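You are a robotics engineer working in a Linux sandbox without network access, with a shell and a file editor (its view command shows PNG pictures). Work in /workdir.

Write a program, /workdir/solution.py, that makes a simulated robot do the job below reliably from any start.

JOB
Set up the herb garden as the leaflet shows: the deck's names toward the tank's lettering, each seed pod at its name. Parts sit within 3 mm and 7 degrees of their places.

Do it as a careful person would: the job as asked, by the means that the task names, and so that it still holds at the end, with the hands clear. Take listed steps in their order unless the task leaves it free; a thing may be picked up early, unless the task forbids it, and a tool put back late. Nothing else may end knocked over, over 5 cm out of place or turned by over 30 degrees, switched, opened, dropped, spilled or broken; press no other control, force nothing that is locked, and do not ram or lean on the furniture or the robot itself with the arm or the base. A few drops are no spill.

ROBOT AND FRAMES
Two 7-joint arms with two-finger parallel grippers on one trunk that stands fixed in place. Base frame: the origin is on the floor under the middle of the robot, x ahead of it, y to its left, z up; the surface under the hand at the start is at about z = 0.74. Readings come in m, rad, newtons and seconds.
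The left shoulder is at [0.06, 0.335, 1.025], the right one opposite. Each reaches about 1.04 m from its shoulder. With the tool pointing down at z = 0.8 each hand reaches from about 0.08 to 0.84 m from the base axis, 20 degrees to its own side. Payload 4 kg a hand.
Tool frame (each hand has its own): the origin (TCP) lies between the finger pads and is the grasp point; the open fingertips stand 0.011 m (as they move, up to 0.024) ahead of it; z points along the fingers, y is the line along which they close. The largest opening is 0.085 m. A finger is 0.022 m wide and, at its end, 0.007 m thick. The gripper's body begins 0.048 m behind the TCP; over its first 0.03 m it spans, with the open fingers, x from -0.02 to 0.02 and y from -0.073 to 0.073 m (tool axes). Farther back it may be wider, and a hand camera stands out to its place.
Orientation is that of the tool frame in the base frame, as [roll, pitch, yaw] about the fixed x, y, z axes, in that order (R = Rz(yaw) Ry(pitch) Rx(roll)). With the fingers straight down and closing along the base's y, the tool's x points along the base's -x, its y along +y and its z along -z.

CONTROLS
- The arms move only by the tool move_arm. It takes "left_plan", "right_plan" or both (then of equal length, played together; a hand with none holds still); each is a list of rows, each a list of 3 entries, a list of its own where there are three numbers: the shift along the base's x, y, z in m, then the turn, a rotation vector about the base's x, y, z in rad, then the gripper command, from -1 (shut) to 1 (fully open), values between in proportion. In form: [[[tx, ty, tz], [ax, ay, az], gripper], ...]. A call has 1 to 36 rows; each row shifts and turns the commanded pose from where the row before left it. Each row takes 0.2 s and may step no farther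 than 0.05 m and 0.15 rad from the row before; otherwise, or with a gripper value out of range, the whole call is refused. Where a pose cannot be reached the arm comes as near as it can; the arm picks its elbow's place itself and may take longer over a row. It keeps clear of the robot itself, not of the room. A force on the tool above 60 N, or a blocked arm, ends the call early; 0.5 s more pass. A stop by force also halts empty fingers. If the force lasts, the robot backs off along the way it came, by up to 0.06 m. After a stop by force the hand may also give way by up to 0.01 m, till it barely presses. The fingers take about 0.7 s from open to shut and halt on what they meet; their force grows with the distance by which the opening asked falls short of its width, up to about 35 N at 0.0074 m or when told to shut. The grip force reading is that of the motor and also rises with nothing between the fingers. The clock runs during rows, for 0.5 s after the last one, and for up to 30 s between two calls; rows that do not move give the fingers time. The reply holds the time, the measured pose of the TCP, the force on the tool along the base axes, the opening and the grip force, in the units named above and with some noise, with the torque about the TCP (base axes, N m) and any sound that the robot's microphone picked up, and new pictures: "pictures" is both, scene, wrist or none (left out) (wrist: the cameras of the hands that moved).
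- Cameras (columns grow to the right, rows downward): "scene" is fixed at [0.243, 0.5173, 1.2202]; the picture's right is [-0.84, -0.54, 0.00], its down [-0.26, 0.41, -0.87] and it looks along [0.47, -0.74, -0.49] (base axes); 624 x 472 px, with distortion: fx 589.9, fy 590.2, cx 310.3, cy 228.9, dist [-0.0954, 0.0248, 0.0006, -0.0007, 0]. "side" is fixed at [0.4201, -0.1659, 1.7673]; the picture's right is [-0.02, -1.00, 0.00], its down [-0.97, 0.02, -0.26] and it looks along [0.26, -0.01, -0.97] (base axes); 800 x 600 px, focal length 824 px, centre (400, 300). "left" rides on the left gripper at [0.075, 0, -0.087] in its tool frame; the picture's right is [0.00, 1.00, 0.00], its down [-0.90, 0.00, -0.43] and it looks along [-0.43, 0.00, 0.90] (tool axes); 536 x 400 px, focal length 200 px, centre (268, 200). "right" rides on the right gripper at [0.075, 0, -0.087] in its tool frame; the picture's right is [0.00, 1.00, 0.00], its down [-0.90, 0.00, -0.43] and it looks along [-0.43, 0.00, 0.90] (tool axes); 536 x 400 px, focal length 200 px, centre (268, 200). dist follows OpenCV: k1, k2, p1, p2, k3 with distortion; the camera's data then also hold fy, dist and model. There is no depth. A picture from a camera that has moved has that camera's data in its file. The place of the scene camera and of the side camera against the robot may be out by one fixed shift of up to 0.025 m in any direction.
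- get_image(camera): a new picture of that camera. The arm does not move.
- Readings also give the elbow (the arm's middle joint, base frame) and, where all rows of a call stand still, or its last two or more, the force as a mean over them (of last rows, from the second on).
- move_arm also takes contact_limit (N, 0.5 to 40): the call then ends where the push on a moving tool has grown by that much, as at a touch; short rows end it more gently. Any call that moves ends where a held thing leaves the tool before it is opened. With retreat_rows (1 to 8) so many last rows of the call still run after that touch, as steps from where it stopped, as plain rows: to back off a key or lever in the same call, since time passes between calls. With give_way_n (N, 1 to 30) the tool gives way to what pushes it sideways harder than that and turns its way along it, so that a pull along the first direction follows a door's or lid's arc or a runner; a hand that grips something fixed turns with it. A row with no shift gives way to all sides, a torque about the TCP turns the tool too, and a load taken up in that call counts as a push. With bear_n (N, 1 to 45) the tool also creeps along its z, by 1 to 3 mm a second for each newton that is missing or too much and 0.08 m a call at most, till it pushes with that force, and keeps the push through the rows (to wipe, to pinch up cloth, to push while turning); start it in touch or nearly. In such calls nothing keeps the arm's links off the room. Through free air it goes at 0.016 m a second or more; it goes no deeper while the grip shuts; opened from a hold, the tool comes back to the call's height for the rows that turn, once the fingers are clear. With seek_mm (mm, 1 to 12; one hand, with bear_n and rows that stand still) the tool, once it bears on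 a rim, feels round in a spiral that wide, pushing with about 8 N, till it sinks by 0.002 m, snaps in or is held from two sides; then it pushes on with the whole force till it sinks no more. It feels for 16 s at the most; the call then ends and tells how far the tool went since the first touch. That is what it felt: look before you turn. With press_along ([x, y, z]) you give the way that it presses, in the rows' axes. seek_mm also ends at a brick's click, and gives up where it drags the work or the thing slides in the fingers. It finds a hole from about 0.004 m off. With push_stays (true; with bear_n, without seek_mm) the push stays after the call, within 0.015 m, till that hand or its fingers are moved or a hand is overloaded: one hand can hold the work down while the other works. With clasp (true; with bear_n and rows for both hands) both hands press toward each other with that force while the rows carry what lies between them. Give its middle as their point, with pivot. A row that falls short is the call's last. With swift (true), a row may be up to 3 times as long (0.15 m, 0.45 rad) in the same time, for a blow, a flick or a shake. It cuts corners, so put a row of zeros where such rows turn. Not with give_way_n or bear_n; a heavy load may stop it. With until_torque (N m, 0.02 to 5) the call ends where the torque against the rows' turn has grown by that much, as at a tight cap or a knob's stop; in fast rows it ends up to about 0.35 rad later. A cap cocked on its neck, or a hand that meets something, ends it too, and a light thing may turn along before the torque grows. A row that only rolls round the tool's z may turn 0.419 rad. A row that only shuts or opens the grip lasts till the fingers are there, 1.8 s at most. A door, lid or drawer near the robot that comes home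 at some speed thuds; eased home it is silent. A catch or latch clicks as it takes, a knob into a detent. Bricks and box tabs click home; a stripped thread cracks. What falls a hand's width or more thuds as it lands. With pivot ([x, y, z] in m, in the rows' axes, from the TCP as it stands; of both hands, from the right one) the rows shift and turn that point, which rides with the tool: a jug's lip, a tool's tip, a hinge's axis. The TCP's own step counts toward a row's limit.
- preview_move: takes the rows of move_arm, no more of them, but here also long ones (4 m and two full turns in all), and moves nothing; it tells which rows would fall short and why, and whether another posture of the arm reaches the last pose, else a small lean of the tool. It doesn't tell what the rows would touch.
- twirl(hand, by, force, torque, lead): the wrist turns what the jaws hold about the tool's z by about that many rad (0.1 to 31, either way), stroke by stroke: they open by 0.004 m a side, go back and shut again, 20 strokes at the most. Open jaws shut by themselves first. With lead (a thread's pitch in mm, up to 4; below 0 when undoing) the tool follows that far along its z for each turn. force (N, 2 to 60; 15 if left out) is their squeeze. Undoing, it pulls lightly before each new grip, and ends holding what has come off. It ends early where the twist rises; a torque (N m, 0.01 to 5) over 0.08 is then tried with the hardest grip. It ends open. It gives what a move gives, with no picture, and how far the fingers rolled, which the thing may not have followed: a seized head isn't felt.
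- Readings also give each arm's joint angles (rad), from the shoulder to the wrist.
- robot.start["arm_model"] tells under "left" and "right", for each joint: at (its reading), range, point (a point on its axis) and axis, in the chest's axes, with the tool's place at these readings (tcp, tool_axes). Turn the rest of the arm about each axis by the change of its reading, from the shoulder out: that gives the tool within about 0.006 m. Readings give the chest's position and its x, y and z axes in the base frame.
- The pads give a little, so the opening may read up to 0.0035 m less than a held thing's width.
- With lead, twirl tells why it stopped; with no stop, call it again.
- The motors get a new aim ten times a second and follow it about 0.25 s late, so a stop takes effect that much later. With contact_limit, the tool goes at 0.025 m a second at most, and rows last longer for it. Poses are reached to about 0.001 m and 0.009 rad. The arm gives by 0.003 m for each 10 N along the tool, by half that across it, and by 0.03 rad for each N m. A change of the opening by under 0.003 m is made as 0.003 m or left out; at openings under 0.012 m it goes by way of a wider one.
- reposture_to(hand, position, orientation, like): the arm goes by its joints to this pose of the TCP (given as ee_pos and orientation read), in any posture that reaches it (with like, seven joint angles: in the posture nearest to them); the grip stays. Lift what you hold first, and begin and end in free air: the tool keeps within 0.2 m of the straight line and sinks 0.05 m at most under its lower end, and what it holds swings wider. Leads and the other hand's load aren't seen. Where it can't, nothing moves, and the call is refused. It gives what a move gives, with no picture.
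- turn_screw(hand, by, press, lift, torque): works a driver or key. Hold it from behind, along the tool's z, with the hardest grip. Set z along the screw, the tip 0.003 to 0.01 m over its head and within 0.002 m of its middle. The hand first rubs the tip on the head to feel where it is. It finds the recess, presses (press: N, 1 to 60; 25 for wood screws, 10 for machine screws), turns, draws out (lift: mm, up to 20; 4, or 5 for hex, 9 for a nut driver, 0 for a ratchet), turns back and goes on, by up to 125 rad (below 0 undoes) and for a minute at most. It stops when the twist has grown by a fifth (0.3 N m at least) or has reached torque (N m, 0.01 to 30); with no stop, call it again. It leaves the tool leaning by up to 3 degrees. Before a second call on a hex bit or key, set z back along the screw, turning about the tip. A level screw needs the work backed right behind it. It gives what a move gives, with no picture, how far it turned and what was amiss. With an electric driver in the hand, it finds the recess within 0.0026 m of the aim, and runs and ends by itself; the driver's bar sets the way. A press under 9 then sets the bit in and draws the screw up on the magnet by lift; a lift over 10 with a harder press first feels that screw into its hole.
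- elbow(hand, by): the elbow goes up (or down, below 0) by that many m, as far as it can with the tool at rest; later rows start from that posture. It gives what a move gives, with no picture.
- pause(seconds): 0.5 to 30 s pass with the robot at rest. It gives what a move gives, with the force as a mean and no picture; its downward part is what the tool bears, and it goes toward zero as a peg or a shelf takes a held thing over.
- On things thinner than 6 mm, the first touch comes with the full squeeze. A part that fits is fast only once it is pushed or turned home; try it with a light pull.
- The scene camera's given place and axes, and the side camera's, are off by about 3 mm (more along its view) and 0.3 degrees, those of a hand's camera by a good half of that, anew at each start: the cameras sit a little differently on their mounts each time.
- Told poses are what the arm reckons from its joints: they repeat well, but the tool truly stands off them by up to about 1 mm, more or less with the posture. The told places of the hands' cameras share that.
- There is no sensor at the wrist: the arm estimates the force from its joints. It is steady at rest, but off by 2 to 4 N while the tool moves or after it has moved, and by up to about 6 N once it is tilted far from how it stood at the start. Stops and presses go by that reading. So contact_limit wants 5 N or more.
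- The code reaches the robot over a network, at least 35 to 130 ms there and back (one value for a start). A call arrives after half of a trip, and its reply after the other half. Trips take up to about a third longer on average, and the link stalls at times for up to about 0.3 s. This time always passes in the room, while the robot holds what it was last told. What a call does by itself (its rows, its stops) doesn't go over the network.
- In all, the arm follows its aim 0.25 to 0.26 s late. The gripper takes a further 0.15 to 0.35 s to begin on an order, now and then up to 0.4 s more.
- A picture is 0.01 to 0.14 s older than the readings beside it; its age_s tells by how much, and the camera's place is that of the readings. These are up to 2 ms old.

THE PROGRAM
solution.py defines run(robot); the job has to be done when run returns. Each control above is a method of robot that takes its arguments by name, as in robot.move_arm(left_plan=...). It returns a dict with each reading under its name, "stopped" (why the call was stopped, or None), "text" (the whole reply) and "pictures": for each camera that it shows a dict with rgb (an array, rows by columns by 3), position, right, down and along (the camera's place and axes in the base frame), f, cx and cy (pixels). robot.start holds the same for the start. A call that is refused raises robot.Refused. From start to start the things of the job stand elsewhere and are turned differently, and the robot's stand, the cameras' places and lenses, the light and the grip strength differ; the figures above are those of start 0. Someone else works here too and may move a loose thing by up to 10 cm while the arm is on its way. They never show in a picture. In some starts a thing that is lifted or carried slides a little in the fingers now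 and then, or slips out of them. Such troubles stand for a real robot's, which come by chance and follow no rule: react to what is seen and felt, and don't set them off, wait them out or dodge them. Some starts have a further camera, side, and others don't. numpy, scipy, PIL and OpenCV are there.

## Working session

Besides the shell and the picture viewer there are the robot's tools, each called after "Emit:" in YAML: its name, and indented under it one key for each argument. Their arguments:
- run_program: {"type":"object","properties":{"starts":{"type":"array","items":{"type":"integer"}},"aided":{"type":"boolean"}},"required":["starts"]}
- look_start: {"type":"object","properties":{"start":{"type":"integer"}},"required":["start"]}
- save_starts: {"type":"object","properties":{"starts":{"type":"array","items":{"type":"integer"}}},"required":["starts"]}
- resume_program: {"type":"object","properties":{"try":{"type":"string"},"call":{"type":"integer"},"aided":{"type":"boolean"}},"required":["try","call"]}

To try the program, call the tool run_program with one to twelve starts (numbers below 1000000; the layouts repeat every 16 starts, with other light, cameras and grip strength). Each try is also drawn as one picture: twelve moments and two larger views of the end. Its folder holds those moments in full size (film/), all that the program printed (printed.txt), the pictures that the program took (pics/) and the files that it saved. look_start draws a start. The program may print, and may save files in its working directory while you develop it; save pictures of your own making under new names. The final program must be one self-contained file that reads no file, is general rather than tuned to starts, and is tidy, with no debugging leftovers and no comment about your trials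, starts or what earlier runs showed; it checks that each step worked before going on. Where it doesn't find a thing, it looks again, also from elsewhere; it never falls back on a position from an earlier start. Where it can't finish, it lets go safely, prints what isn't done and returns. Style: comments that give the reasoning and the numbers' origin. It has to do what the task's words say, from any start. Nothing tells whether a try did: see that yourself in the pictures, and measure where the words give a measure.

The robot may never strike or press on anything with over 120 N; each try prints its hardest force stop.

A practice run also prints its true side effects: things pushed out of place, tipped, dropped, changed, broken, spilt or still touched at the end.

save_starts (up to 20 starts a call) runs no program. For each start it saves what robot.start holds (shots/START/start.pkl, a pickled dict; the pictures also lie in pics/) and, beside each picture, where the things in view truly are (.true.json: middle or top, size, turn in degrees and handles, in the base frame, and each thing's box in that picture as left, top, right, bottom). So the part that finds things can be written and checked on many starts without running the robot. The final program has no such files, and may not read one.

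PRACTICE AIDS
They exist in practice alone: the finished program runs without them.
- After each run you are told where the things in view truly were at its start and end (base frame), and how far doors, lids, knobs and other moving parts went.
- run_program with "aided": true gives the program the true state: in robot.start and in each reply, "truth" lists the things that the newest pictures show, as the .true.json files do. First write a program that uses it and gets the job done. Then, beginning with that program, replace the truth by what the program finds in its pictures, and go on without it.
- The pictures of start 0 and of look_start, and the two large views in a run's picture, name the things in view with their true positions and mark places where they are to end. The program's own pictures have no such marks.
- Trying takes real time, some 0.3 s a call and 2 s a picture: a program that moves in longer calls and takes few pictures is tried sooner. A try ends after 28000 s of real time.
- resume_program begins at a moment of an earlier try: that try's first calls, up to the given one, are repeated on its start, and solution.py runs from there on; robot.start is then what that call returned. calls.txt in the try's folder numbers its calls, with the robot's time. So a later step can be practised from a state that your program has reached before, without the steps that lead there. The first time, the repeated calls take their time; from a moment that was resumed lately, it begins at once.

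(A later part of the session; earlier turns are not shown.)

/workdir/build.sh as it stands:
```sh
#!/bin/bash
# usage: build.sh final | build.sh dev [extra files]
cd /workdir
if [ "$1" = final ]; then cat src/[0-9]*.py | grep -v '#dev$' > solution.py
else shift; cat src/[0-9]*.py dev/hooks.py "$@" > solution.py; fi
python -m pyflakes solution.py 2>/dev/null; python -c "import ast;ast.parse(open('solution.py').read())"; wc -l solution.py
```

```bash
cd /workdir; cat src/60_plan.py
```

```text
# ---------------------------------------------------------------- choosing a grip

@dataclass
class Handling:
    floor: float        # the fingertips stay above this height on the part (mm), clear of what surrounds its seat
    widths: dict        # the camera's azimuth on the part (degrees) -> the width between the pads (mm)
    depth: float        # how far it sinks from the rim of its seat till it is home (mm)
    squeeze: float = 85     # how much less than the width the jaws are asked for (mm); 85 is all they have


HANDLING = {
    "pump": Handling(13, {0: 30, 90: 40}, 8),
    "deck": Handling(13, {90: 12, -90: 12}, 7),
    "basket": Handling(27, {0: 37}, 28),
    **{herb: Handling(33, {0: 23}, 34) for herb in HERBS},
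    "dome": Handling(12, {0: 44}, 10, 3),       # a full grip flattens it, and it won't go over the basket
    "post": Handling(65, {90: 22, 0: 14}, 35),     # held at its middle, its weight doesn't turn it in the fingers
    "hood": Handling(5, {90: 32, -90: 32}, 24),
}
PLAY = 6 * MM       # each open pad passes the part at this distance
# Of the tool against the part, in degrees. 129 and 135 are half way from upside down to lying on the side.
LEANS = (0, 6, 12, 18, 24, 30, 38, 45, 52, 60, 72, 85, 98, 110, 120, 129, 135, 150, 165, 180)
FINGER_ROOM = 26 * MM       # beside a part, for any grip: twice the play and the finger's thickness
MOST_LEAN = 56 * DEG        # from straight down; much beyond, the gripper's body comes down to the table
MOST_SLANT = 0.55           # the sine of the angle by which the jaws may close off the level


@lru_cache
def gripper_points(gap):
    """Points all over the gripper and its camera, in the tool frame."""
    camera = apply(CAMERA, [(x, y, z) for x in (-0.022, 0.022) for y in (-0.022, 0.022) for z in (-0.025, 0.003)])
    points = [a + share * (b - a) for block in gripper_blocks(gap) + [camera]
              for i, a in enumerate(block) for b in block[:i] for share in np.linspace(0, 1, 7)]
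    _, first = np.unique(np.round(np.array(points) / (4 * MM)), axis=0, return_index=True)
    return np.vstack([np.array(points)[first], *gripper_blocks(gap)[:2]])


def open_gripper_points(width):
    """The room that the gripper needs to open round a part."""
    return np.vstack([gripper_points(width + 2 * PLAY), *gripper_blocks(width + 2 * MM)[:2]])


def lowest(tool, gap):
    return min(apply(tool, block)[:, 2].min() for block in gripper_blocks(gap))


def clearance(points, parts):
    """The least distance from the points to the parts."""
    return min(solid.distance(apply(inverse(part.pose), points)).min() for part in parts for solid in part.shape.solids)


def crowding(points, parts):
    """A cost that grows as the points come near the parts; infinite within a millimetre.

    All costs are on one scale, on which 1 is a mild drawback: here, 5 mm of clearance.
    """
    cost = 0
    for part in parts:
        local = apply(inverse(part.pose), points)
        for solid in part.shape.solids:
            if solid.distance(local.mean(0)) < 0.17:    # no point is farther from their middle
                distance = solid.distance(local).min() - (part.kind == "leaflet") * 8 * MM      # roughly placed
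                cost += np.exp(-distance / (3 * MM)) if distance > MM else np.inf
    return 6 * cost


def grips(kind):
    """The tool poses, in the part's frame, at which it can be held, each with the width there.

    A part is stood up by taking it with the tool leaning one way and putting it down leaning the
    other. Leans over 60 degrees serve only to take up a fallen part and lay it down better.
    The tool leans about a spot 10 mm up the pads, so that enough of them is always on the part.
    """
    for azimuth, width in HANDLING[kind].widths.items():
        for lean in sorted({side * lean for side in SIDES for lean in LEANS}):
            pad, upright = (tool_pose(0 * Z, azimuth * DEG, angle * DEG) @ shift((10 * MM - tip_reach(width * MM)) * Z)
                            for angle in (lean, lean if abs(lean) <= 60 else 0))
            yield lifted(pad, HANDLING[kind].floor * MM - lowest(upright, width * MM)), width * MM


def clear_of_ground(tool, width, part):
    """A grip, drawn back along the pads till the fingers clear what the part lies on.

    Jaws that close aslant must still reach past the part's middle; else there is no such grip.
    """
    slant = tool[2, 1]
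    up = Z - slant * tool[:3, 1]
    lack = part.bottom + 2 * MM - min(lowest(tool, width), lowest(tool, width + 2 * PLAY))
    tool = shift(up * max(0, lack) / up[2]) @ tool
    tips = apply(tool, [(side * 11 * MM, 0, tip_reach(width)) for side in SIDES])
    return tool if abs(slant) < 0.15 or tips[:, 2].min() < part.middle[2] - MM else None


def strain(arm, tool, level):
    """A cost for how awkward a pose, and the spot above it at travel level, are for the arm.

    It grows with the tool's lean, over the last 30 mm of reach and as the wrist nears its stops.
    """
    stretch = max(arm.stretch(tool), arm.stretch(lifted(tool, max(0, level - tool[2, 3]))))
    lean = np.arccos(np.clip(-tool[2, 2], -1, 1))
    if stretch > ARM_LENGTH or lean > MOST_LEAN or abs(arm.twist(tool)) > 168 * DEG:
        return np.inf
    return (0.4 * (lean / (20 * DEG)) ** 2 + ramp(stretch, ARM_LENGTH - 0.03, ARM_LENGTH) ** 2
            + 2 * ramp(abs(arm.twist(tool)), 120 * DEG, 168 * DEG) ** 2)


@dataclass
class Plan:
    """One way to take a part and set it down."""
    cost: float
    arm: Arm
    width: float        # between the pads
    start: np.ndarray   # the part's poses, each the twin by symmetry that goes with the grip
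    goal: np.ndarray
    grip: np.ndarray    # the tool's pose on the part

    @property
    def pick(self):
        return self.start @ self.grip

    @property
    def put(self):
        return self.goal @ self.grip

    @property
    def hanging(self):
        """How far the part's foot hangs below the TCP."""
        return self.grip[2, 3]

    def is_like(self, other):
        """Whether it is so near the other plan that it would fail in the same way."""
        return self.arm is other.arm and max(angle_between(self.pick, other.pick),
                                             angle_between(self.put, other.put)) < 20 * DEG


def put_options(arm, goals, grip, width, others):
    """Of the poses to set a held part down in, those that the hand has room for, each with its cost."""
    body, level = open_gripper_points(width), travel_level(others, goals[0][:3, 3], grip[2, 3])
    for goal in goals:
        # Where the fingertips would meet the table before a lying part does, it falls the last few mm.
        fall = max(0, TABLE_Z + 3 * MM - lowest(goal @ grip, width))
        goal = lifted(goal, fall)
        cost = strain(arm, goal @ grip, level) + fall / (2 * MM) if fall < 8 * MM else np.inf
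        if cost < np.inf:
            cost += crowding(apply(lifted(goal @ grip, 4 * MM), body), others)
        if cost < np.inf:
            yield cost, goal


def pick_options(arms, part, others):
    """The ways to take a part as it lies, each as cost, arm, width, the part's twin pose and the tool's pose on it."""
    for arm, (grip, width) in product(arms, grips(part.kind)):
        body, level = open_gripper_points(width), travel_level(others, part.middle, grip[2, 3])
        # From straight above a part the camera sees nothing of its seat.
        blind = 2 * ramp(np.linalg.norm((grip @ CAMERA)[:2, 3]), 30 * MM, 15 * MM)
        for start in (part.pose @ one for one in symmetries(part.kind)):
            pick = start @ grip
            usable = abs(pick[2, 1]) < MOST_SLANT and strain(arm, pick, level) < np.inf
            pick = clear_of_ground(pick, width, part) if usable else None
            if pick is not None:
                # Level jaws are preferred, and a wrist that has little to turn.
                cost = (strain(arm, pick, level) + crowding(apply(pick, body), others) + blind
                        + 8 * pick[2, 1] ** 2 + 0.1 * abs(arm.twist(pick) - arm.twist(arm.aim)))
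                if cost < np.inf:
                    yield cost, arm, width, start, inverse(start) @ pick


def plans(arms, part, target, parts):
    """All ways to take a part and set it down at the target, the best first."""
    others, puts, found = [other for other in parts if other is not part], {}, []
    goals = [target @ one for one in symmetries(part.kind) if one[2, 2] > 0]
    for cost, arm, width, start, grip in pick_options(arms, part, others):
        hold = (arm, width, *np.round(grip[:3].ravel(), 3))     # the same hold has the same ways to be put down
        if hold not in puts:
            puts[hold] = list(put_options(arm, goals, grip, width, others))
        # The post's ends are alike. The hand leans over the one that goes up: better the one away from the garden.
        if part.kind == "post" and start[:3, 2] @ (target[:3, 3] - part.middle) > 0:
            cost += 1
        twist = arm.twist(start @ grip)
        found += [Plan(cost + put_cost + 0.2 * abs(arm.twist(goal @ grip) - twist), arm, width, start, goal, grip)
                  for put_cost, goal in puts[hold]]
    return sorted(found, key=lambda plan: plan.cost)


def stopovers(part, parts):
    """Poses for a part on free spots of the table in easy reach: the usual attitude first, the opener spot first."""
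    others = [other for other in parts if other is not part]
    spots = [np.array([x, y, TABLE_Z]) for x in (0.50, 0.56) for y in np.arange(-0.45, 0.3, 0.07)]
    room = [clearance(spot, others) for spot in spots]
    spots = [spots[k] * (X + Y) for k in np.argsort(room)[::-1] if np.linalg.norm(spots[k] - part.middle) > 0.06]
    for rest in resting(part.kind, TABLE_Z):
        yaws = [0] if part.kind in ROUND and abs(rest[2, 2]) > 0.9 else range(0, 360, 45)
        poses = [shift(spot) @ turn(yaw * DEG * Z) @ rest for spot in spots for yaw in yaws]
        yield from [pose for pose in poses if clearance(apply(pose, part.shape.points), others) > FINGER_ROOM][:16]


def open_ways(part, others):
    """The level strokes along which a part can slide, each with the mean room that it gains there.

    The room is followed for three strokes, which lead from the middle of the tank's wall to its end.
    It is measured from the part shrunk by a fifth, so that sliding along a wall counts as free.
    """
    core = part.middle + 0.8 * (apply(part.pose, part.shape.points) - part.middle)
    shares = np.linspace(0, 3, 16)
    for angle in np.arange(0, 360, 15) * DEG:
        stroke = 2 * FINGER_ROOM * turn(angle * Z)[:3, 0]
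        rooms = np.array([min(clearance(core + share * stroke, others), FINGER_ROOM) for share in shares])
        rooms *= np.cumprod(rooms > min(rooms[0], 5 * MM) - MM)
        if rooms[shares <= 1].all() and (part.middle + stroke)[0] > 0.45:       # well short of the table's edge
            yield stroke, rooms.mean()


def shoves(arms, part, others):
    """Ways to push a part toward the open with the shut fingers, the best first.

    Each is a cost, an arm, and the tool's poses before and after. A part that has rolled against
    a wall leaves the fingers room only beside its middle, so they may stand up to 12 mm aside.
    """
    points, body, found = apply(part.pose, part.shape.points), gripper_points(0), []
    level = travel_level(others, part.middle)
    for (stroke, gain), azimuth, lean in product(open_ways(part, others), range(0, 360, 30), (15, 30, 45)):
        way, tool = unit(stroke), tool_pose(part.middle, azimuth * DEG, lean * DEG) @ shift(-tip_reach(0) * Z)
        tool = lifted(tool, TABLE_Z + 3 * MM - lowest(tool, 0))
        low = [point for point in apply(tool, body) if point[2] < part.top + 5 * MM]
        tool = shift(way * ((points @ way).min() - (low @ way).max() - 4 * MM)) @ tool      # 4 mm behind the part
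        for arm, offset in product(arms, np.arange(-12, 13, 4) * MM):
            path = [shift(offset * np.cross(Z, way) + share * stroke) @ tool for share in np.linspace(0, 1, 5)]
            cost = max(strain(arm, pose, level) for pose in path[::4]) + (abs(offset) - gain) / (4 * MM)
            if cost < np.inf and tool[:3, 2] @ way > -0.1:      # tips that trail would press it down
                cost += crowding(np.vstack([apply(pose, body) for pose in path]), others)
                found += [(cost, arm, path[0], path[-1])] * bool(cost < np.inf)
    return sorted(found, key=lambda shove: shove[0])


def viewpoints(arm, point, parts):
    """Three tool poses from which the camera sees a point from well apart, and from 0.2 m if there is room."""
    level, body, options = travel_level(parts, point), gripper_points(OPEN), []
    ray = unit(CAMERA[:3, 2] - 0.25 * CAMERA[:3, 1])        # passes well clear of the fingertips
    for azimuth in np.arange(0, 360, 30) * DEG:
        for lean in np.array([-12, 10, 35]) * DEG:
            tool = tool_pose(point, azimuth, lean) @ shift(-CAMERA[:3, 3])
            sight = tool[:3, :3] @ ray
            tool = shift(-sight * max(0.2, (level - tool[2, 3]) / -sight[2])) @ tool
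            cost = 0.3 * strain(arm, tool, level) + crowding(apply(tool, body), parts)
            if cost < np.inf and np.hypot(*tool[:2, 3]) > 0.35:     # off the robot's trunk
                options.append((cost, sight, tool))
    chosen = []
    for _ in options[:3]:
        chosen.append(min(options, key=lambda option: option[0] - 4 * min(
            [1] + [np.linalg.norm(option[1] - sight) for _, sight, _ in chosen])))
    return sorted((tool for _, _, tool in chosen), key=arm.twist)
```

```bash
cd /workdir; cat src/70_job.py
```

```text
# ---------------------------------------------------------------- the job

TRIES = 10      # for each part
# Where the hands go to picture the table: each view takes in about 0.5 by 0.3 m.
SURVEY = {"left": ((0.44, 0.18), (0.62, 0.18), (0.60, -0.03), (0.44, -0.03)),
          "right": ((0.44, -0.26), (0.62, -0.26), (0.62, -0.50), (0.44, -0.50))}
SURVEY_SHIFTS = (0.0, 0.12)     # outward; the second is a little more than someone may move a thing


class Job:
    """One arm works at a time, whichever has the easier way; the other waits aside."""

    def __init__(self, robot):
        self.right, self.left = self.arms = Arm(robot, "right"), Arm(robot, "left")
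        self.bench = Bench()

    # ------------------------------------------------------------ getting about and looking

    def limber(self, arm):
        """An arm may begin with its shoulder or wrist wound up, so that rows would run it into a stop."""
        for spot in (arm.rest, arm.aim[:3, 3], arm.rest + 0.1 * Z):
            if arm.take_posture(tool_pose(spot, 0, 0)):
                break

    def park(self, arm):
        if np.linalg.norm(arm.aim[:3, 3] - arm.rest) > 0.03:
            rest = tool_pose(arm.rest, azimuth_of(arm.aim) - 0.5 * arm.twist(arm.aim), 0)
            arm.move(*arm.route(arm.aim, rest, self.bench.obstacles))

    def make_way(self, arm):
        self.park(self.left if arm is self.right else self.right)

    def look_from(self, arm, tools):
        """Pictures from those of the tool poses that the arm can reach."""
        self.make_way(arm)
        views = []
        for tool in tools:
            route = arm.route(arm.aim, tool, self.bench.obstacles)
            if arm.can_follow(route):
                with suppress(Setback):
                    arm.move(*route)
                    views.append(arm.look())
        return views

    def survey(self, arm, aside):
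        """Pictures of the arm's half of the table. The tool's lean makes the camera look about straight down."""
        tools = [tool_pose((x, y + aside * arm.side, TABLE_Z + 0.2), 0, 22 * DEG) for x, y in SURVEY[arm.name]]
        return self.look_from(arm, [raised(tool, self.bench.obstacles) for tool in tools])

    def look_around(self, point):
        arm = self.left if point[1] > -0.03 else self.right
        return self.look_from(arm, viewpoints(arm, point, self.bench.obstacles))

    def take_stock(self):
        """Looks for what is lost: twice round where it was last, then all over the table, then further out."""
        bench = self.bench
        for _ in range(2):
            for part in list(bench.lost):
                if part in bench.lost:      # the look for another part may have turned it up
                    bench.update(self.look_around(part.middle))
        for aside in SURVEY_SHIFTS:
            if bench.lost:
                bench.update(self.survey(self.left, aside) + self.survey(self.right, aside))
        for seat in bench.seats:
            if seat.part in bench.lost and seat.felt_home:
                print(f"The {seat.kind} doesn't show well; it was felt to go home and is nowhere else.")
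                bench.accept(seat.part)
            elif seat.part in bench.lost:
                bench.unseat(seat.part)

    def calibrate(self, arm, deck):
        """Finds how the arm's camera sits, from three sides of the deck. Returns the pictures."""
        for _ in range(3):
            views = self.look_from(arm, [tool_pose(deck.middle + 0.075 * Z, -arm.side * azimuth * DEG, lean * DEG)
                                         for azimuth, lean in ((110, 0), (20, 18), (-70, 0))])
            if len(views) < 2:
                raise Setback("the deck is out of reach")
            mount, found = fit_mount(deck, views, self.bench.but(deck))
            note("mount", arm.name, desc(mount), round(found.match, 2), len(views), vs(Part("deck", found.pose)))  #dev
            if found.match > CERTAIN:
                arm.mount, deck.pose = mount, found.pose
                break
            found = find("deck", TABLE_Z, views[-1:], [])      # it was moved meanwhile
            if found.score > FOUND:
                deck.pose = found.pose
        return views

    def prepare(self):
        """Finds the kit, trues the cameras and reads the deck. Tells whether the deck was found."""
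        bench = self.bench
        for arm in self.arms:
            self.limber(arm)
        for aside in SURVEY_SHIFTS:
            shots = [(arm, view) for arm in (self.left, self.right) for view in self.survey(arm, aside)]
            views = [view for _, view in shots]
            found = find("deck", TABLE_Z, views, [])
            if found.score > FOUND:
                break
        else:
            return False
        deck = next(part for part in bench.lost if part.kind == "deck")
        deck.pose = found.pose
        bench.accept(deck)
        self.calibrate(self.right, deck)
        herbs = read_herbs(deck, self.calibrate(self.left, deck))
        for arm, view in shots:
            view.remount(arm.mount)
        bench.search(views)
        found = find("leaflet", TABLE_Z + 4 * MM, views, bench.parts)
        note(herbs, "leaflet", found.match, desc(found.pose))  #dev
        if found.score > FOUND and found.pose[0, 2] > 0:        # it leans away from the robot
            bench.parts.append(Part("leaflet", found.pose))
        self.take_stock()
        bench.seats = leaflet_order(herbs)
        bench.seats[0].part = next(iter(bench.loose("tank")), None)
        return True

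    # ------------------------------------------------------------ one part

    def feasible(self, part, target, failures):
        """The best plan that its arm can follow, by the robot's own preview.

        A plan costs more for each time that its like has failed.
        """
        bench = self.bench
        options = sorted(plans(self.arms, part, target, bench.parts),
                         key=lambda plan: plan.cost + sum(map(plan.is_like, failures)))
        while options:
            plan, arm = options[0], options[0].arm
            self.make_way(arm)
            if arm.can_follow(arm.route(arm.aim, plan.pick, bench.parts)
                              + arm.route(plan.pick, plan.put, bench.but(part), plan.hanging)):
                return plan
            options = [other for other in options[:200] if not other.is_like(plan)]     # a preview takes time

    def choose(self, seat):
        """A loose part for the seat and a plan for it.

        Seats are filled from the left, so the part that is worst for the right arm goes first.
        """
        loose = self.bench.loose(seat.kind)
        for part in sorted(loose, key=lambda part: -np.linalg.norm(part.middle - self.right.shoulder)):
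            plan = self.feasible(part, seat.pose, seat.failures)
            if plan:
                return part, plan

    def lay_aside(self, part, helps, failures):
        """A plan that takes the part to the first stopover that helps."""
        if any(pick_options(self.arms, part, self.bench.but(part))):
            for stop in filter(helps, stopovers(part, self.bench.parts)):
                plan = self.feasible(part, stop, failures)
                if plan:
                    return part, plan

    def detour(self, seat):
        """Where no part can go to the seat directly: a plan that brings that nearer.

        Best, the part is laid so that it can go next; else more upright, else just in the open.
        If it can't be taken at all, a neighbour is cleared away.
        """
        bench = self.bench
        for wanted in bench.loose(seat.kind):
            near = [part for part in bench.but(wanted) if part.kind not in ("tank", "leaflet")
                    and not bench.seat_of(part) and np.linalg.norm(part.middle - wanted.middle) < 0.1]
            steps = [(wanted, lambda stop: plans(self.arms, Part(seat.kind, stop), seat.pose, bench.but(wanted))),
                     (wanted, lambda stop: stop[2, 2] > wanted.pose[2, 2] - 0.3),
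                     *((part, lambda stop: stop[2, 2] > -0.5) for part in near)]
            for part, helps in steps:
                found = self.lay_aside(part, helps, seat.failures)
                if found:
                    return found

    def shove(self, part):
        """The last resort for a part on the table that leaves no room for any grip. A touch ends the push."""
        bench = self.bench
        options = shoves(self.arms, part, bench.but(part)) if part.bottom < TABLE_Z + 3 * MM else []
        for _, arm, before, after in options[:20]:
            self.make_way(arm)
            route = arm.route(arm.aim, before, bench.parts)
            if arm.can_follow(route + [after]):
                note("== SHOVE", part.kind, arm.name, f"cost {_:.1f}", desc(part.pose), tdesc(arm, before), dpose(before, after), DEV["time"])  #dev
                with suppress(Setback):
                    arm.opening = 0
                    arm.move(*route[:-1])
                    if arm.feel(before, 5 * MM):
                        arm.feel(after, 4 * MM)
                        part.pose = shift(arm.pose[:2, 3] - before[:2, 3], 0) @ part.pose
                        arm.move(shift(0.1 * (before - after)[:3, 3]) @ arm.aim)    # off the part, before rising
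                arm.rise(bench.parts)
                arm.set_opening(OPEN)
                bench.doubt(bench.landmark)     # the tank slides more easily than a touch is felt
                return

    def pick(self, part, plan):
        """Takes the part. Returns its pose in the tool's frame.

        It may have been moved while the arm was on its way, so it is looked at from above and
        again between the open fingers.
        """
        arm, bench = plan.arm, self.bench
        part.pose, arm.opening = plan.start, plan.width + 2 * PLAY
        arm.move(*arm.route(arm.aim, plan.pick, bench.parts)[:-1])
        view = arm.look()
        seen = bench.refit(part, [view], 6 * MM).score > FOUND
        if bench.review([view]) or not seen or np.linalg.norm(part.pose[:3, 3] - plan.start[:3, 3]) > 5 * MM:
            raise Setback("things aren't where they were")
        if not arm.feel(part.pose @ plan.grip, 10 * MM):
            raise Setback("the fingers met something")
        arm.settle(part.pose @ plan.grip, 0.6 * MM)
        if bench.refit(part, [arm.look()], 3 * MM).refuted:
            raise Setback("it isn't between the fingers")
        arm.settle(part.pose @ plan.grip, 0.6 * MM)
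        arm.set_opening(max(0, plan.width - HANDLING[part.kind].squeeze * MM))
        note(" gap", arm.gap, arm.reply[arm.name + "_gripper_force"])  #dev
        # The pads give; but at 3 mm less, the jaws would have closed on nothing in place of a dome.
        if not plan.width - 2.7 * MM < arm.gap < plan.width + 2 * MM:
            raise Setback("the jaws didn't close on it as they should")
        arm.held_gap = arm.gap
        # The jaws centre the part and square it to the pads; along them it stays where it was seen.
        error = inverse(arm.pose) @ part.pose @ plan.grip
        return shift(error[:3, 3] * (X + Z)) @ turn(rotation_between(np.eye(4), error) * Y) @ inverse(plan.grip)

    def in_hand(self, part, hold, view):
        """The hold as the picture shows it: a part can slide along the pads and turn between them.

        The fingers hide too much of a small or round part; its slide is left to the search by feel.
        """
        part.pose = view.tool @ hold
        hinge = inverse(hold)[:3, 3]
        found = fit(part.shape, part.pose, [view], [3 * MM, 0.5 * MM, 2 * MM, 0.5 * DEG, 3 * DEG, 0.5 * DEG],
                    self.bench.but(part), axes=view.tool[:3, :3], hinge=hinge)
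        note(" held", part.kind, f"m{found.match:.2f} n{found.count:.0f}", dpose(hold, inverse(view.tool) @ found.pose), vs(Part(part.kind, found.pose)), "was", vs(part, view.tool))  #dev
        if found.count > 80 and found.match > 0.6 and part.kind not in ROUND:
            part.pose = found.pose
        return inverse(view.tool) @ part.pose

    def sight_seat(self, arm, part, hold, seat, play):
        """Looks at the seat and at the part in the hand. Returns the hold as it is now."""
        bench, view = self.bench, arm.look()
        hold = self.in_hand(part, hold, view)
        landmark, before = bench.landmark, seat.pose
        if bench.refit(landmark, [view], play).refuted or np.linalg.norm(seat.pose[:3, 3] - before[:3, 3]) > 10 * MM:
            raise Setback("the garden isn't where it was")
        # A basket has play in the deck, so it is fitted by itself; the upright post shows too little for that.
        if seat.under.part is not landmark and seat.under.kind != "post":
            bench.refit(seat.under.part, [view], 2 * MM)
        return hold

    def insert(self, arm, part, put, plan, trim):
        """Lowers the part into its seat, trying all round the aim if it lands on the rim.

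        Tells whether it went all the way; else it is far enough in to fall home.
        """
        depth = HANDLING[part.kind].depth * MM
        # Where the fingers would land on the deck before the part is home, it falls the last bit.
        body, others = gripper_points(plan.width), self.bench.but(part)
        short = next((k * MM for k in range(6) if crowding(apply(lifted(put, (k - 0.5) * MM), body), others) < np.inf),
                     6 * MM)
        start, rim = depth + 3 * MM, np.inf
        for k in range(16):
            # A sunflower spiral with 1.8 mm between neighbours; the tightest seat takes in 1.5 mm each way.
            above = shift(1 * MM * np.sqrt(k) * np.array([np.cos(2.4 * k), np.sin(2.4 * k)]), start) @ put
            arm.move(lifted(arm.aim, max(0, above[2, 3] - arm.aim[2, 3])), above, step=20 * MM)
            arm.settle(above)
            arm.feel(shift(trim, (short or -3 * MM) - start) @ arm.aim, 2 * MM, rim)    # 3 mm past home, to touch it
            high = arm.pose[2, 3] - put[2, 3]
            note(" down", k, f"short {short / MM:.0f}", dpose(put, arm.pose), vs(Part(part.kind, put @ inverse(plan.grip))))  #dev
            if high < max(depth / 2, short + 2 * MM) or high < depth - 12 * MM:     # well past the rim
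                return high < short + 2 * MM
            if arm.pose[2, 3] > rim + 2.5 * MM:     # it has left the rim for something higher
                break
            start, rim = max(start, high + 3 * MM), min(rim, arm.pose[2, 3])
        raise Setback("it doesn't go in")

    def put(self, part, plan, hold, seat):
        """Carries the part to its seat, sights that from travel level and from 7 mm over the rim, and sets it in."""
        arm, bench = plan.arm, self.bench
        others = bench.but(part)
        arm.rise(others, plan.hanging)

        def over(height):
            return lifted(nearest_like(part.kind, seat.pose, plan.goal) @ inverse(hold), height)

        arm.move(*arm.route(arm.aim, over(0), others, plan.hanging)[:-1])
        hold = self.sight_seat(arm, part, hold, seat, 6 * MM)
        above = over((HANDLING[part.kind].depth + 7) * MM)
        arm.move(raised(above, others, plan.hanging))
        if not arm.feel(above, 5 * MM):
            raise Setback("it met something on the way down")
        arm.settle(above)
        hold = self.sight_seat(arm, part, hold, seat, 2 * MM)
        seat.felt_home = self.insert(arm, part, over(0), plan, seat.trim)
        part.pose = nearest_like(part.kind, seat.pose, plan.goal)
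        arm.set_opening(plan.width + 8 * MM)        # no wider, to stay off its neighbours
        arm.rise(bench.parts)
        found = bench.refit(part, [arm.look()], 2 * MM)
        seat.part = part
        # One view can't tell how the post and the hood lean.
        if not (seat.felt_home and found.score > FOUND and seat.holds(found.pose)) or part.kind in TALL:
            bench.doubt(part)

    def set_down(self, part, plan, tool):
        """Lowers the part in the hand till it stands; tool is the pose at which it should."""
        arm, bench = plan.arm, self.bench
        arm.move(*arm.route(arm.aim, tool, bench.but(part) + bench.lost, plan.hanging)[:-1])
        arm.feel(lifted(tool, -2 * MM), 3 * MM)

    def let_go(self, part, plan):
        """Opens the hand and withdraws it. Where the part lies now has to be seen anew."""
        arm, bench = plan.arm, self.bench
        if arm.gap < plan.width + 3 * MM:       # it was in the hand, so it is somewhere below
            part.pose = shift(arm.pose[:2, 3] - plan.pick[:2, 3], 0) @ plan.start
        arm.set_opening(plan.width + 2 * PLAY)
        bench.doubt(part)
        arm.rise(bench.obstacles)

    def recover(self, part, plan, seat):
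        """After a setback. What is still held goes back to where it was taken."""
        arm, bench = plan.arm, self.bench
        gripped = arm.gap < plan.width + 3 * MM
        at_seat = gripped and np.linalg.norm(arm.pose[:2, 3] - (seat.pose @ plan.grip)[:2, 3]) < 0.06
        fell = not arm.held_gap
        with suppress(Setback):
            if arm.held_gap:
                self.set_down(part, plan, plan.pick)
        self.let_go(part, plan)
        if at_seat or seat.failures:        # the garden may not be where it was thought
            bench.doubt(bench.landmark)
        if at_seat:     # so too the seat, and the part may have dropped into it
            if seat.under.kind != "tank":
                bench.doubt(seat.under.part)
            if fell and part.kind == seat.kind:
                part.pose, seat.part, seat.felt_home = seat.pose, part, False

    def install(self, seat):
        """One go at filling a seat. Tells whether another is worth it."""
        direct = self.choose(seat)
        part, plan = direct or self.detour(seat) or (None, None)
        if not plan:
            print(f"No way was found to take the {seat.kind} to its place.")
            seat.dead_ends += 1
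            for part in self.bench.loose(seat.kind):
                if seat.dead_ends > 1:      # the first time, it may only have been mistaken
                    self.shove(part)
                self.bench.doubt(part)
            self.take_stock()
            return seat.dead_ends < TRIES
        note("==", part.kind, "DETOUR" * (not direct), plan.arm.name, f"cost {plan.cost:.1f}", tdesc(plan.arm, plan.pick), "->", tdesc(plan.arm, plan.put), DEV["time"])  #dev
        try:
            hold = self.pick(part, plan)
            if direct:
                self.put(part, plan, hold, seat)
            else:
                self.set_down(part, plan, plan.goal @ inverse(hold))
                self.let_go(part, plan)
        except Setback as setback:
            print(f"The {part.kind}: {setback}.")
            note(" SETBACK", vs(part))  #dev
            self.recover(part, plan, seat)
        self.take_stock()
        if not seat.part:
            seat.failures.append(plan)
        return len(seat.failures) < TRIES

    # ------------------------------------------------------------ all parts

    def empty_seats(self):
        return [seat for seat in self.bench.seats if not seat.part]

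    def assemble(self):
        """Always fills the first empty seat, so a part that has come out again is put back before going on."""
        going = self.prepare()
        while going and self.bench.landmark and self.empty_seats():
            going = self.install(self.empty_seats()[0])

    def report(self):
        missing = [seat.kind for seat in self.empty_seats()] if self.bench.seats else list(KIT)
        if self.bench.lost:
            print("Not found: " + ", ".join(part.kind for part in self.bench.lost))
        print("Not in place: " + ", ".join(missing) if missing else "The garden is set up.")


def run(robot):
    job = Job(robot)
    try:
        job.assemble()
    except Setback as setback:
        print(f"Stopped: {setback}.")
    for arm in job.arms:
        with suppress(Setback):
            job.park(arm)
    job.report()
```

```bash
cd /workdir; ./build.sh dev; wc -l solution.py; cat src/50_arm.py
```

```text
1878 solution.py
1878 solution.py


# ---------------------------------------------------------------- one arm

ROW_SHIFT, ROW_TURN = 0.04, 0.14    # a little under what a row may step
TOUCH = 8       # N; the force reading wanders by 2 to 4 N while the tool moves
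# From the arm model: the wrist lies 0.31 m behind the TCP, and 0.735 m from the shoulder when stretched out.
WRIST_BACK, ARM_LENGTH = 0.31, 0.715
# Joint readings, alike for both arms, with the elbow up and out and each joint far from its stops.
POSTURE = [-0.2, 0.5, -0.8, 1.5, 0.4, 1.4, 0.0]


class Setback(Exception):
    """Something went otherwise than planned, and the step has to be begun anew."""


def travel_level(parts, point, hanging=0.0):
    """The TCP's height at which the fingers, and what hangs from them, pass over all round a point.

    No loose part is over 60 mm high. Hand and load reach out 0.2 m, and waypoints lie 0.15 m apart.
    """
    tops = [part.top for part in parts if part.kind != "leaflet"        # that stands behind all the rest
            and np.linalg.norm((part.middle - point)[:2]) < 0.35]
    return max([TABLE_Z + 60 * MM] + tops) + max(hanging, tip_reach(0)) + 25 * MM


def raised(tool, parts, hanging=0.0):
    """The tool's pose, lifted to travel level if it is below it."""
    return lifted(tool, max(0, travel_level(parts, tool[:3, 3], hanging) - tool[2, 3]))


class Arm:
    """Rows add up on the commanded pose, not on the measured one, so that pose is kept as aim."""

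    def __init__(self, robot, name):
        self.robot, self.name = robot, name
        self.side = 1 if name == "left" else -1
        self.shoulder = np.add(robot.start["chest position"], robot.start["arm_model"][name]["point"][1])
        self.rest = np.array([0.42, 0.40 * self.side, 1.02])    # high up, clear of the work and of the other arm
        self.read(robot.start)
        self.aim, self.opening = self.pose, OPEN
        self.held_gap = None        # the opening on the part in the hand
        self.mount = np.eye(4)      # how the camera's true place differs from the told one
        self.gains = View(robot.start["pictures"][name], self.gap).balance()

    def read(self, reply):
        angles = Rotation.from_euler("xyz", reply[f"{self.name}_orientation"])
        self.pose = shift(reply[f"{self.name}_ee_pos"]) @ turn(angles.as_rotvec())
        self.gap = reply[f"{self.name}_finger_gap"]
        self.reply = reply

    def row(self, step=np.zeros(3), rotvec=np.zeros(3)):
        return [step.tolist(), rotvec.tolist(), float(np.clip(2 * self.opening / OPEN - 1, -1, 1))]

    def rows(self, poses, most_shift, most_turn=ROW_TURN):
        """Rows that lead straight from the aim through each of the poses."""
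        rows = []
        for start, end in zip([self.aim, *poses], poses):
            step, rotvec = end[:3, 3] - start[:3, 3], rotation_between(start, end)
            count = int(max(np.linalg.norm(step) / most_shift, np.linalg.norm(rotvec) / most_turn)) + 1
            rows += [self.row(step / count, rotvec / count)] * count
        return rows

    def play(self, rows, **options):
        """Runs rows. Tells whether they all ran; if not, the robot goes on from where it stands."""
        for first in range(0, len(rows), 36):
            try:
                self.read(self.robot.move_arm(**{f"{self.name}_plan": rows[first:first + 36]}, **options))
            except self.robot.Refused as refusal:
                self.aim = self.pose
                raise Setback(refusal)
            stopped = self.reply["stopped"] or "short" in self.reply["text"]
            if stopped:
                self.aim = self.pose
            # Jaws that lose their part close on to the opening asked; the pads' give is about a millimetre.
            if self.held_gap and self.gap < max(self.held_gap - 1.2 * MM, (self.held_gap + self.opening) / 2):
                self.held_gap = None
                raise Setback("it left the fingers")
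            if stopped:
                return False
        return True

    def move(self, *poses, step=ROW_SHIFT):
        rows, self.aim = self.rows(poses, step), poses[-1]
        if not self.play(rows):
            raise Setback(self.reply["stopped"] or f"the {self.name} arm didn't get where it was sent")

    def take_posture(self, pose):
        """Goes to a pose by the joints, into the posture that twist reckons with. Tells whether it could."""
        try:
            self.read(self.robot.reposture_to(
                hand=self.name, position=pose[:3, 3].tolist(), like=POSTURE,
                orientation=Rotation.from_matrix(pose[:3, :3]).as_euler("xyz").tolist()))
        except self.robot.Refused as e:  #dev
            note("REFUSED", e); return False  #dev
        except self.robot.Refused:
            return False
        note("posture", self.name, self.reply["time_s"], self.reply[self.name + "_joint angles"], self.reply["stopped"], dpose(pose, self.pose))  #dev
        self.aim = self.pose
        return True

    def feel(self, pose, step, touched=np.inf):
        """Moves down till the tool is there or touches something. Tells whether it got there.

        The joints' friction can pass for a touch, but only a true one comes again at the same height.
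        touched is the height of an earlier one. A touch in the last 4 mm is the one that was meant.
        """
        while True:
            rows, self.aim = self.rows([pose], step), pose
            if self.play(rows, contact_limit=TOUCH) or self.pose[2, 3] < pose[2, 3] + 4 * MM:
                return True
            if self.pose[2, 3] > touched - 1.5 * MM:
                return False
            touched = self.pose[2, 3]
            self.move(lifted(self.aim, 5 * MM))

    def rise(self, parts, hanging=0.0):
        self.move(self.within_reach(raised(self.aim, parts, hanging)), step=20 * MM)

    def settle(self, pose, within=0.3 * MM):
        """The joints stick by about a millimetre, so the aim is moved till the reading is right.

        Height matters less, since that is found by feel. Making up only 0.7 of the miss avoids overshoot.
        """
        for _ in range(5):
            miss, skew = pose[:3, 3] - self.pose[:3, 3], rotation_between(self.pose, pose)
            # A turn is judged by what it does 80 mm out, at the end of the post.
            if np.linalg.norm(miss * [1, 1, 0.3]) < within and np.linalg.norm(skew) < 12 * within:
                break
            at = self.aim[:3, 3]
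            self.move(shift(at + 0.7 * miss) @ turn(0.7 * skew) @ shift(-at) @ self.aim)

    def set_opening(self, opening):
        self.opening, self.held_gap = opening, None
        self.play([self.row()])

    def look(self):
        self.play([self.row()], pictures="wrist")
        return View(self.reply["pictures"][self.name], self.gap, self.mount, self.gains)

    def twist(self, pose):
        """How far the wrist is wound from the middle of its range; its stops are at 175 degrees.

        In the middle the camera faces away from the shoulder, and 15 degrees inward (joint readings).
        """
        return wrap(azimuth_of(pose) - heading(pose[:3, 3] - self.shoulder) + self.side * 15 * DEG)

    def stretch(self, pose):
        return np.linalg.norm(apply(pose, -WRIST_BACK * Z) - self.shoulder)

    def within_reach(self, pose):
        """The pose, drawn level toward the shoulder as far as the arm's length asks."""
        out = apply(pose, -WRIST_BACK * Z) - self.shoulder
        excess = np.linalg.norm(out[:2]) - np.sqrt(ARM_LENGTH ** 2 - out[2] ** 2)
        return shift(-max(0, excess) * unit(out[:2]), 0) @ pose

    def route(self, start, end, parts, hanging=0.0):
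        """Up, across and down, as waypoints; the wrist turns the way that keeps it off its stops."""
        first, last = (raised(pose, parts, hanging) for pose in (start, end))
        here, there = first[:3, 3], last[:3, 3]
        swing = (self.twist(end) - self.twist(start)
                 + wrap(heading(there - self.shoulder) - heading(here - self.shoulder)))
        tilt = rotation_between(start, turn(-swing * Z) @ end)
        count = int(max(abs(swing) / (35 * DEG), np.linalg.norm(there - here) / 0.15)) + 1
        across = [shift(here + share * (there - here)) @ turn(share * swing * Z) @ turn(share * tilt)
                  @ shift(-here) @ first for share in np.arange(1, count) / count]
        return [first, *(self.within_reach(raised(pose, parts, hanging)) for pose in across), last, end]

    def can_follow(self, poses):
        """Asks the robot's preview, which takes long rows."""
        try:
            reply = self.robot.preview_move(**{f"{self.name}_plan": self.rows(poses, 0.3, 1.2)})
        except self.robot.Refused:
            return False
        if "would fall short" in reply["text"]: note(reply["text"][:200])  #dev
        return "would fall short" not in reply["text"]
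```

Emit:
run_program:
  starts: [522,526]
  aided: true

```text
start 522: the program ran to its end; ended at 758 s after 530 calls; force stops 0; side effects: none; picture: runs/038_start522/film.png
truly, at the start (base frame, m): garden tank middle [0.71, -0.156, 0.77], turned -96.0 degrees; water pump middle [0.507, 0.02, 0.763], turned -71.0 degrees; planting deck middle [0.503, -0.168, 0.754], turned -90.0 degrees; grow basket middle [0.636, 0.035, 0.759], turned -104.0 degrees; basil pod middle [0.534, -0.485, 0.764], turned -92.0 degrees; grow dome middle [0.605, -0.364, 0.758], turned -87.0 degrees; grow basket middle [0.639, 0.114, 0.759], turned -76.0 degrees; dill pod middle [0.588, -0.275, 0.764], turned -103.0 degrees; grow dome middle [0.592, -0.447, 0.758], turned -90.0 degrees; grow basket middle [0.768, 0.03, 0.759], turned -82.0 degrees; chive pod middle [0.54, -0.441, 0.764], turned -86.0 degrees; grow dome middle [0.768, -0.357, 0.758], turned -83.0 degrees; grow basket middle [0.7, 0.108, 0.759], turned -86.0 degrees; thyme pod middle [0.516, -0.351, 0.764], turned -68.0 degrees; grow dome middle [0.701, -0.427, 0.758], turned -66.0 degrees; lamp post middle [0.56, 0.139, 0.747], turned -2.0 degrees
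truly, at the end (base frame, m): garden tank middle [0.71, -0.156, 0.77], turned -96.0 degrees; water pump middle [0.697, -0.154, 0.767], turned -95.0 degrees; planting deck middle [0.698, -0.155, 0.807], turned -95.0 degrees; grow basket middle [0.695, -0.253, 0.795], turned -124.0 degrees; basil pod middle [0.714, -0.058, 0.804], turned -95.0 degrees; grow dome middle [0.701, -0.196, 0.822], turned -63.0 degrees; grow basket middle [0.7, -0.196, 0.795], turned -52.0 degrees; dill pod middle [0.708, -0.117, 0.804], turned -92.0 degrees; grow dome middle [0.695, -0.253, 0.822], turned -65.0 degrees; grow basket middle [0.713, -0.058, 0.795], turned -103.0 degrees; chive pod middle [0.701, -0.196, 0.804], turned -32.0 degrees; grow dome middle [0.714, -0.058, 0.822], turned -58.0 degrees; grow basket middle [0.708, -0.116, 0.795], turned -48.0 degrees; thyme pod middle [0.696, -0.253, 0.804], turned -55.0 degrees; grow dome middle [0.709, -0.116, 0.822], turned -41.0 degrees; lamp post middle [0.765, -0.161, 0.845], turned -96.0 degrees
ue True
 search hood m0.89 n510 seated [765.7 -161.2 901.0 | 2.6 -0.2 -95.2]
The garden is set up.

start 526: the program ran to its end; ended at 864 s after 593 calls; force stops 0; side effects: none; picture: runs/038_start526/film.png
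truly, at the start (base frame, m): garden tank middle [0.717, -0.129, 0.77], turned -80.0 degrees; water pump middle [0.529, 0.023, 0.763], turned -56.0 degrees; planting deck middle [0.542, -0.167, 0.754], turned -93.0 degrees; grow basket middle [0.604, 0.054, 0.759], turned -81.0 degrees; basil pod middle [0.458, -0.387, 0.764], turned -62.0 degrees; grow dome middle [0.615, -0.35, 0.758], turned -83.0 degrees; grow basket middle [0.598, 0.131, 0.759], turned -96.0 degrees; dill pod middle [0.441, -0.269, 0.764], turned -105.0 degrees; grow dome middle [0.597, -0.46, 0.758], turned -78.0 degrees; grow basket middle [0.667, 0.088, 0.759], turned -69.0 degrees; chive pod middle [0.519, -0.34, 0.764], turned -96.0 degrees; grow dome middle [0.723, -0.34, 0.758], turned -79.0 degrees; grow basket middle [0.754, 0.151, 0.759], turned -86.0 degrees; thyme pod middle [0.53, -0.42, 0.764], turned -91.0 degrees; grow dome middle [0.674, -0.459, 0.758], turned -92.0 degrees; lamp post middle [0.528, 0.147, 0.747], turned 15.0 degrees
truly, at the end (base frame, m): garden tank middle [0.717, -0.128, 0.77], turned -80.0 degrees; water pump middle [0.705, -0.131, 0.767], turned -80.0 degrees; planting deck middle [0.705, -0.131, 0.807], turned -80.0 degrees; grow basket middle [0.727, -0.227, 0.795], turned -115.0 degrees; basil pod middle [0.694, -0.033, 0.804], turned -38.0 degrees; grow dome middle [0.716, -0.17, 0.822], turned -54.0 degrees; grow basket middle [0.717, -0.17, 0.795], turned -88.0 degrees; dill pod middle [0.703, -0.09, 0.804], turned -98.0 degrees; grow dome middle [0.727, -0.227, 0.822], turned -53.0 degrees; grow basket middle [0.704, -0.09, 0.795], turned -30.0 degrees; chive pod middle [0.716, -0.171, 0.804], turned -86.0 degrees; grow dome middle [0.694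, -0.033, 0.822], turned -69.0 degrees; grow basket middle [0.694, -0.033, 0.795], turned -107.0 degrees; thyme pod middle [0.727, -0.227, 0.804], turned -66.0 degrees; grow dome middle [0.703, -0.09, 0.822], turned -53.0 degrees; lamp post middle [0.771, -0.119, 0.845], turned -80.0 degrees
ue True
 search hood m0.91 n513 seated [770.6 -120.6 901.0 | 2.3 -0.4 -80.1]
The garden is set up.
```

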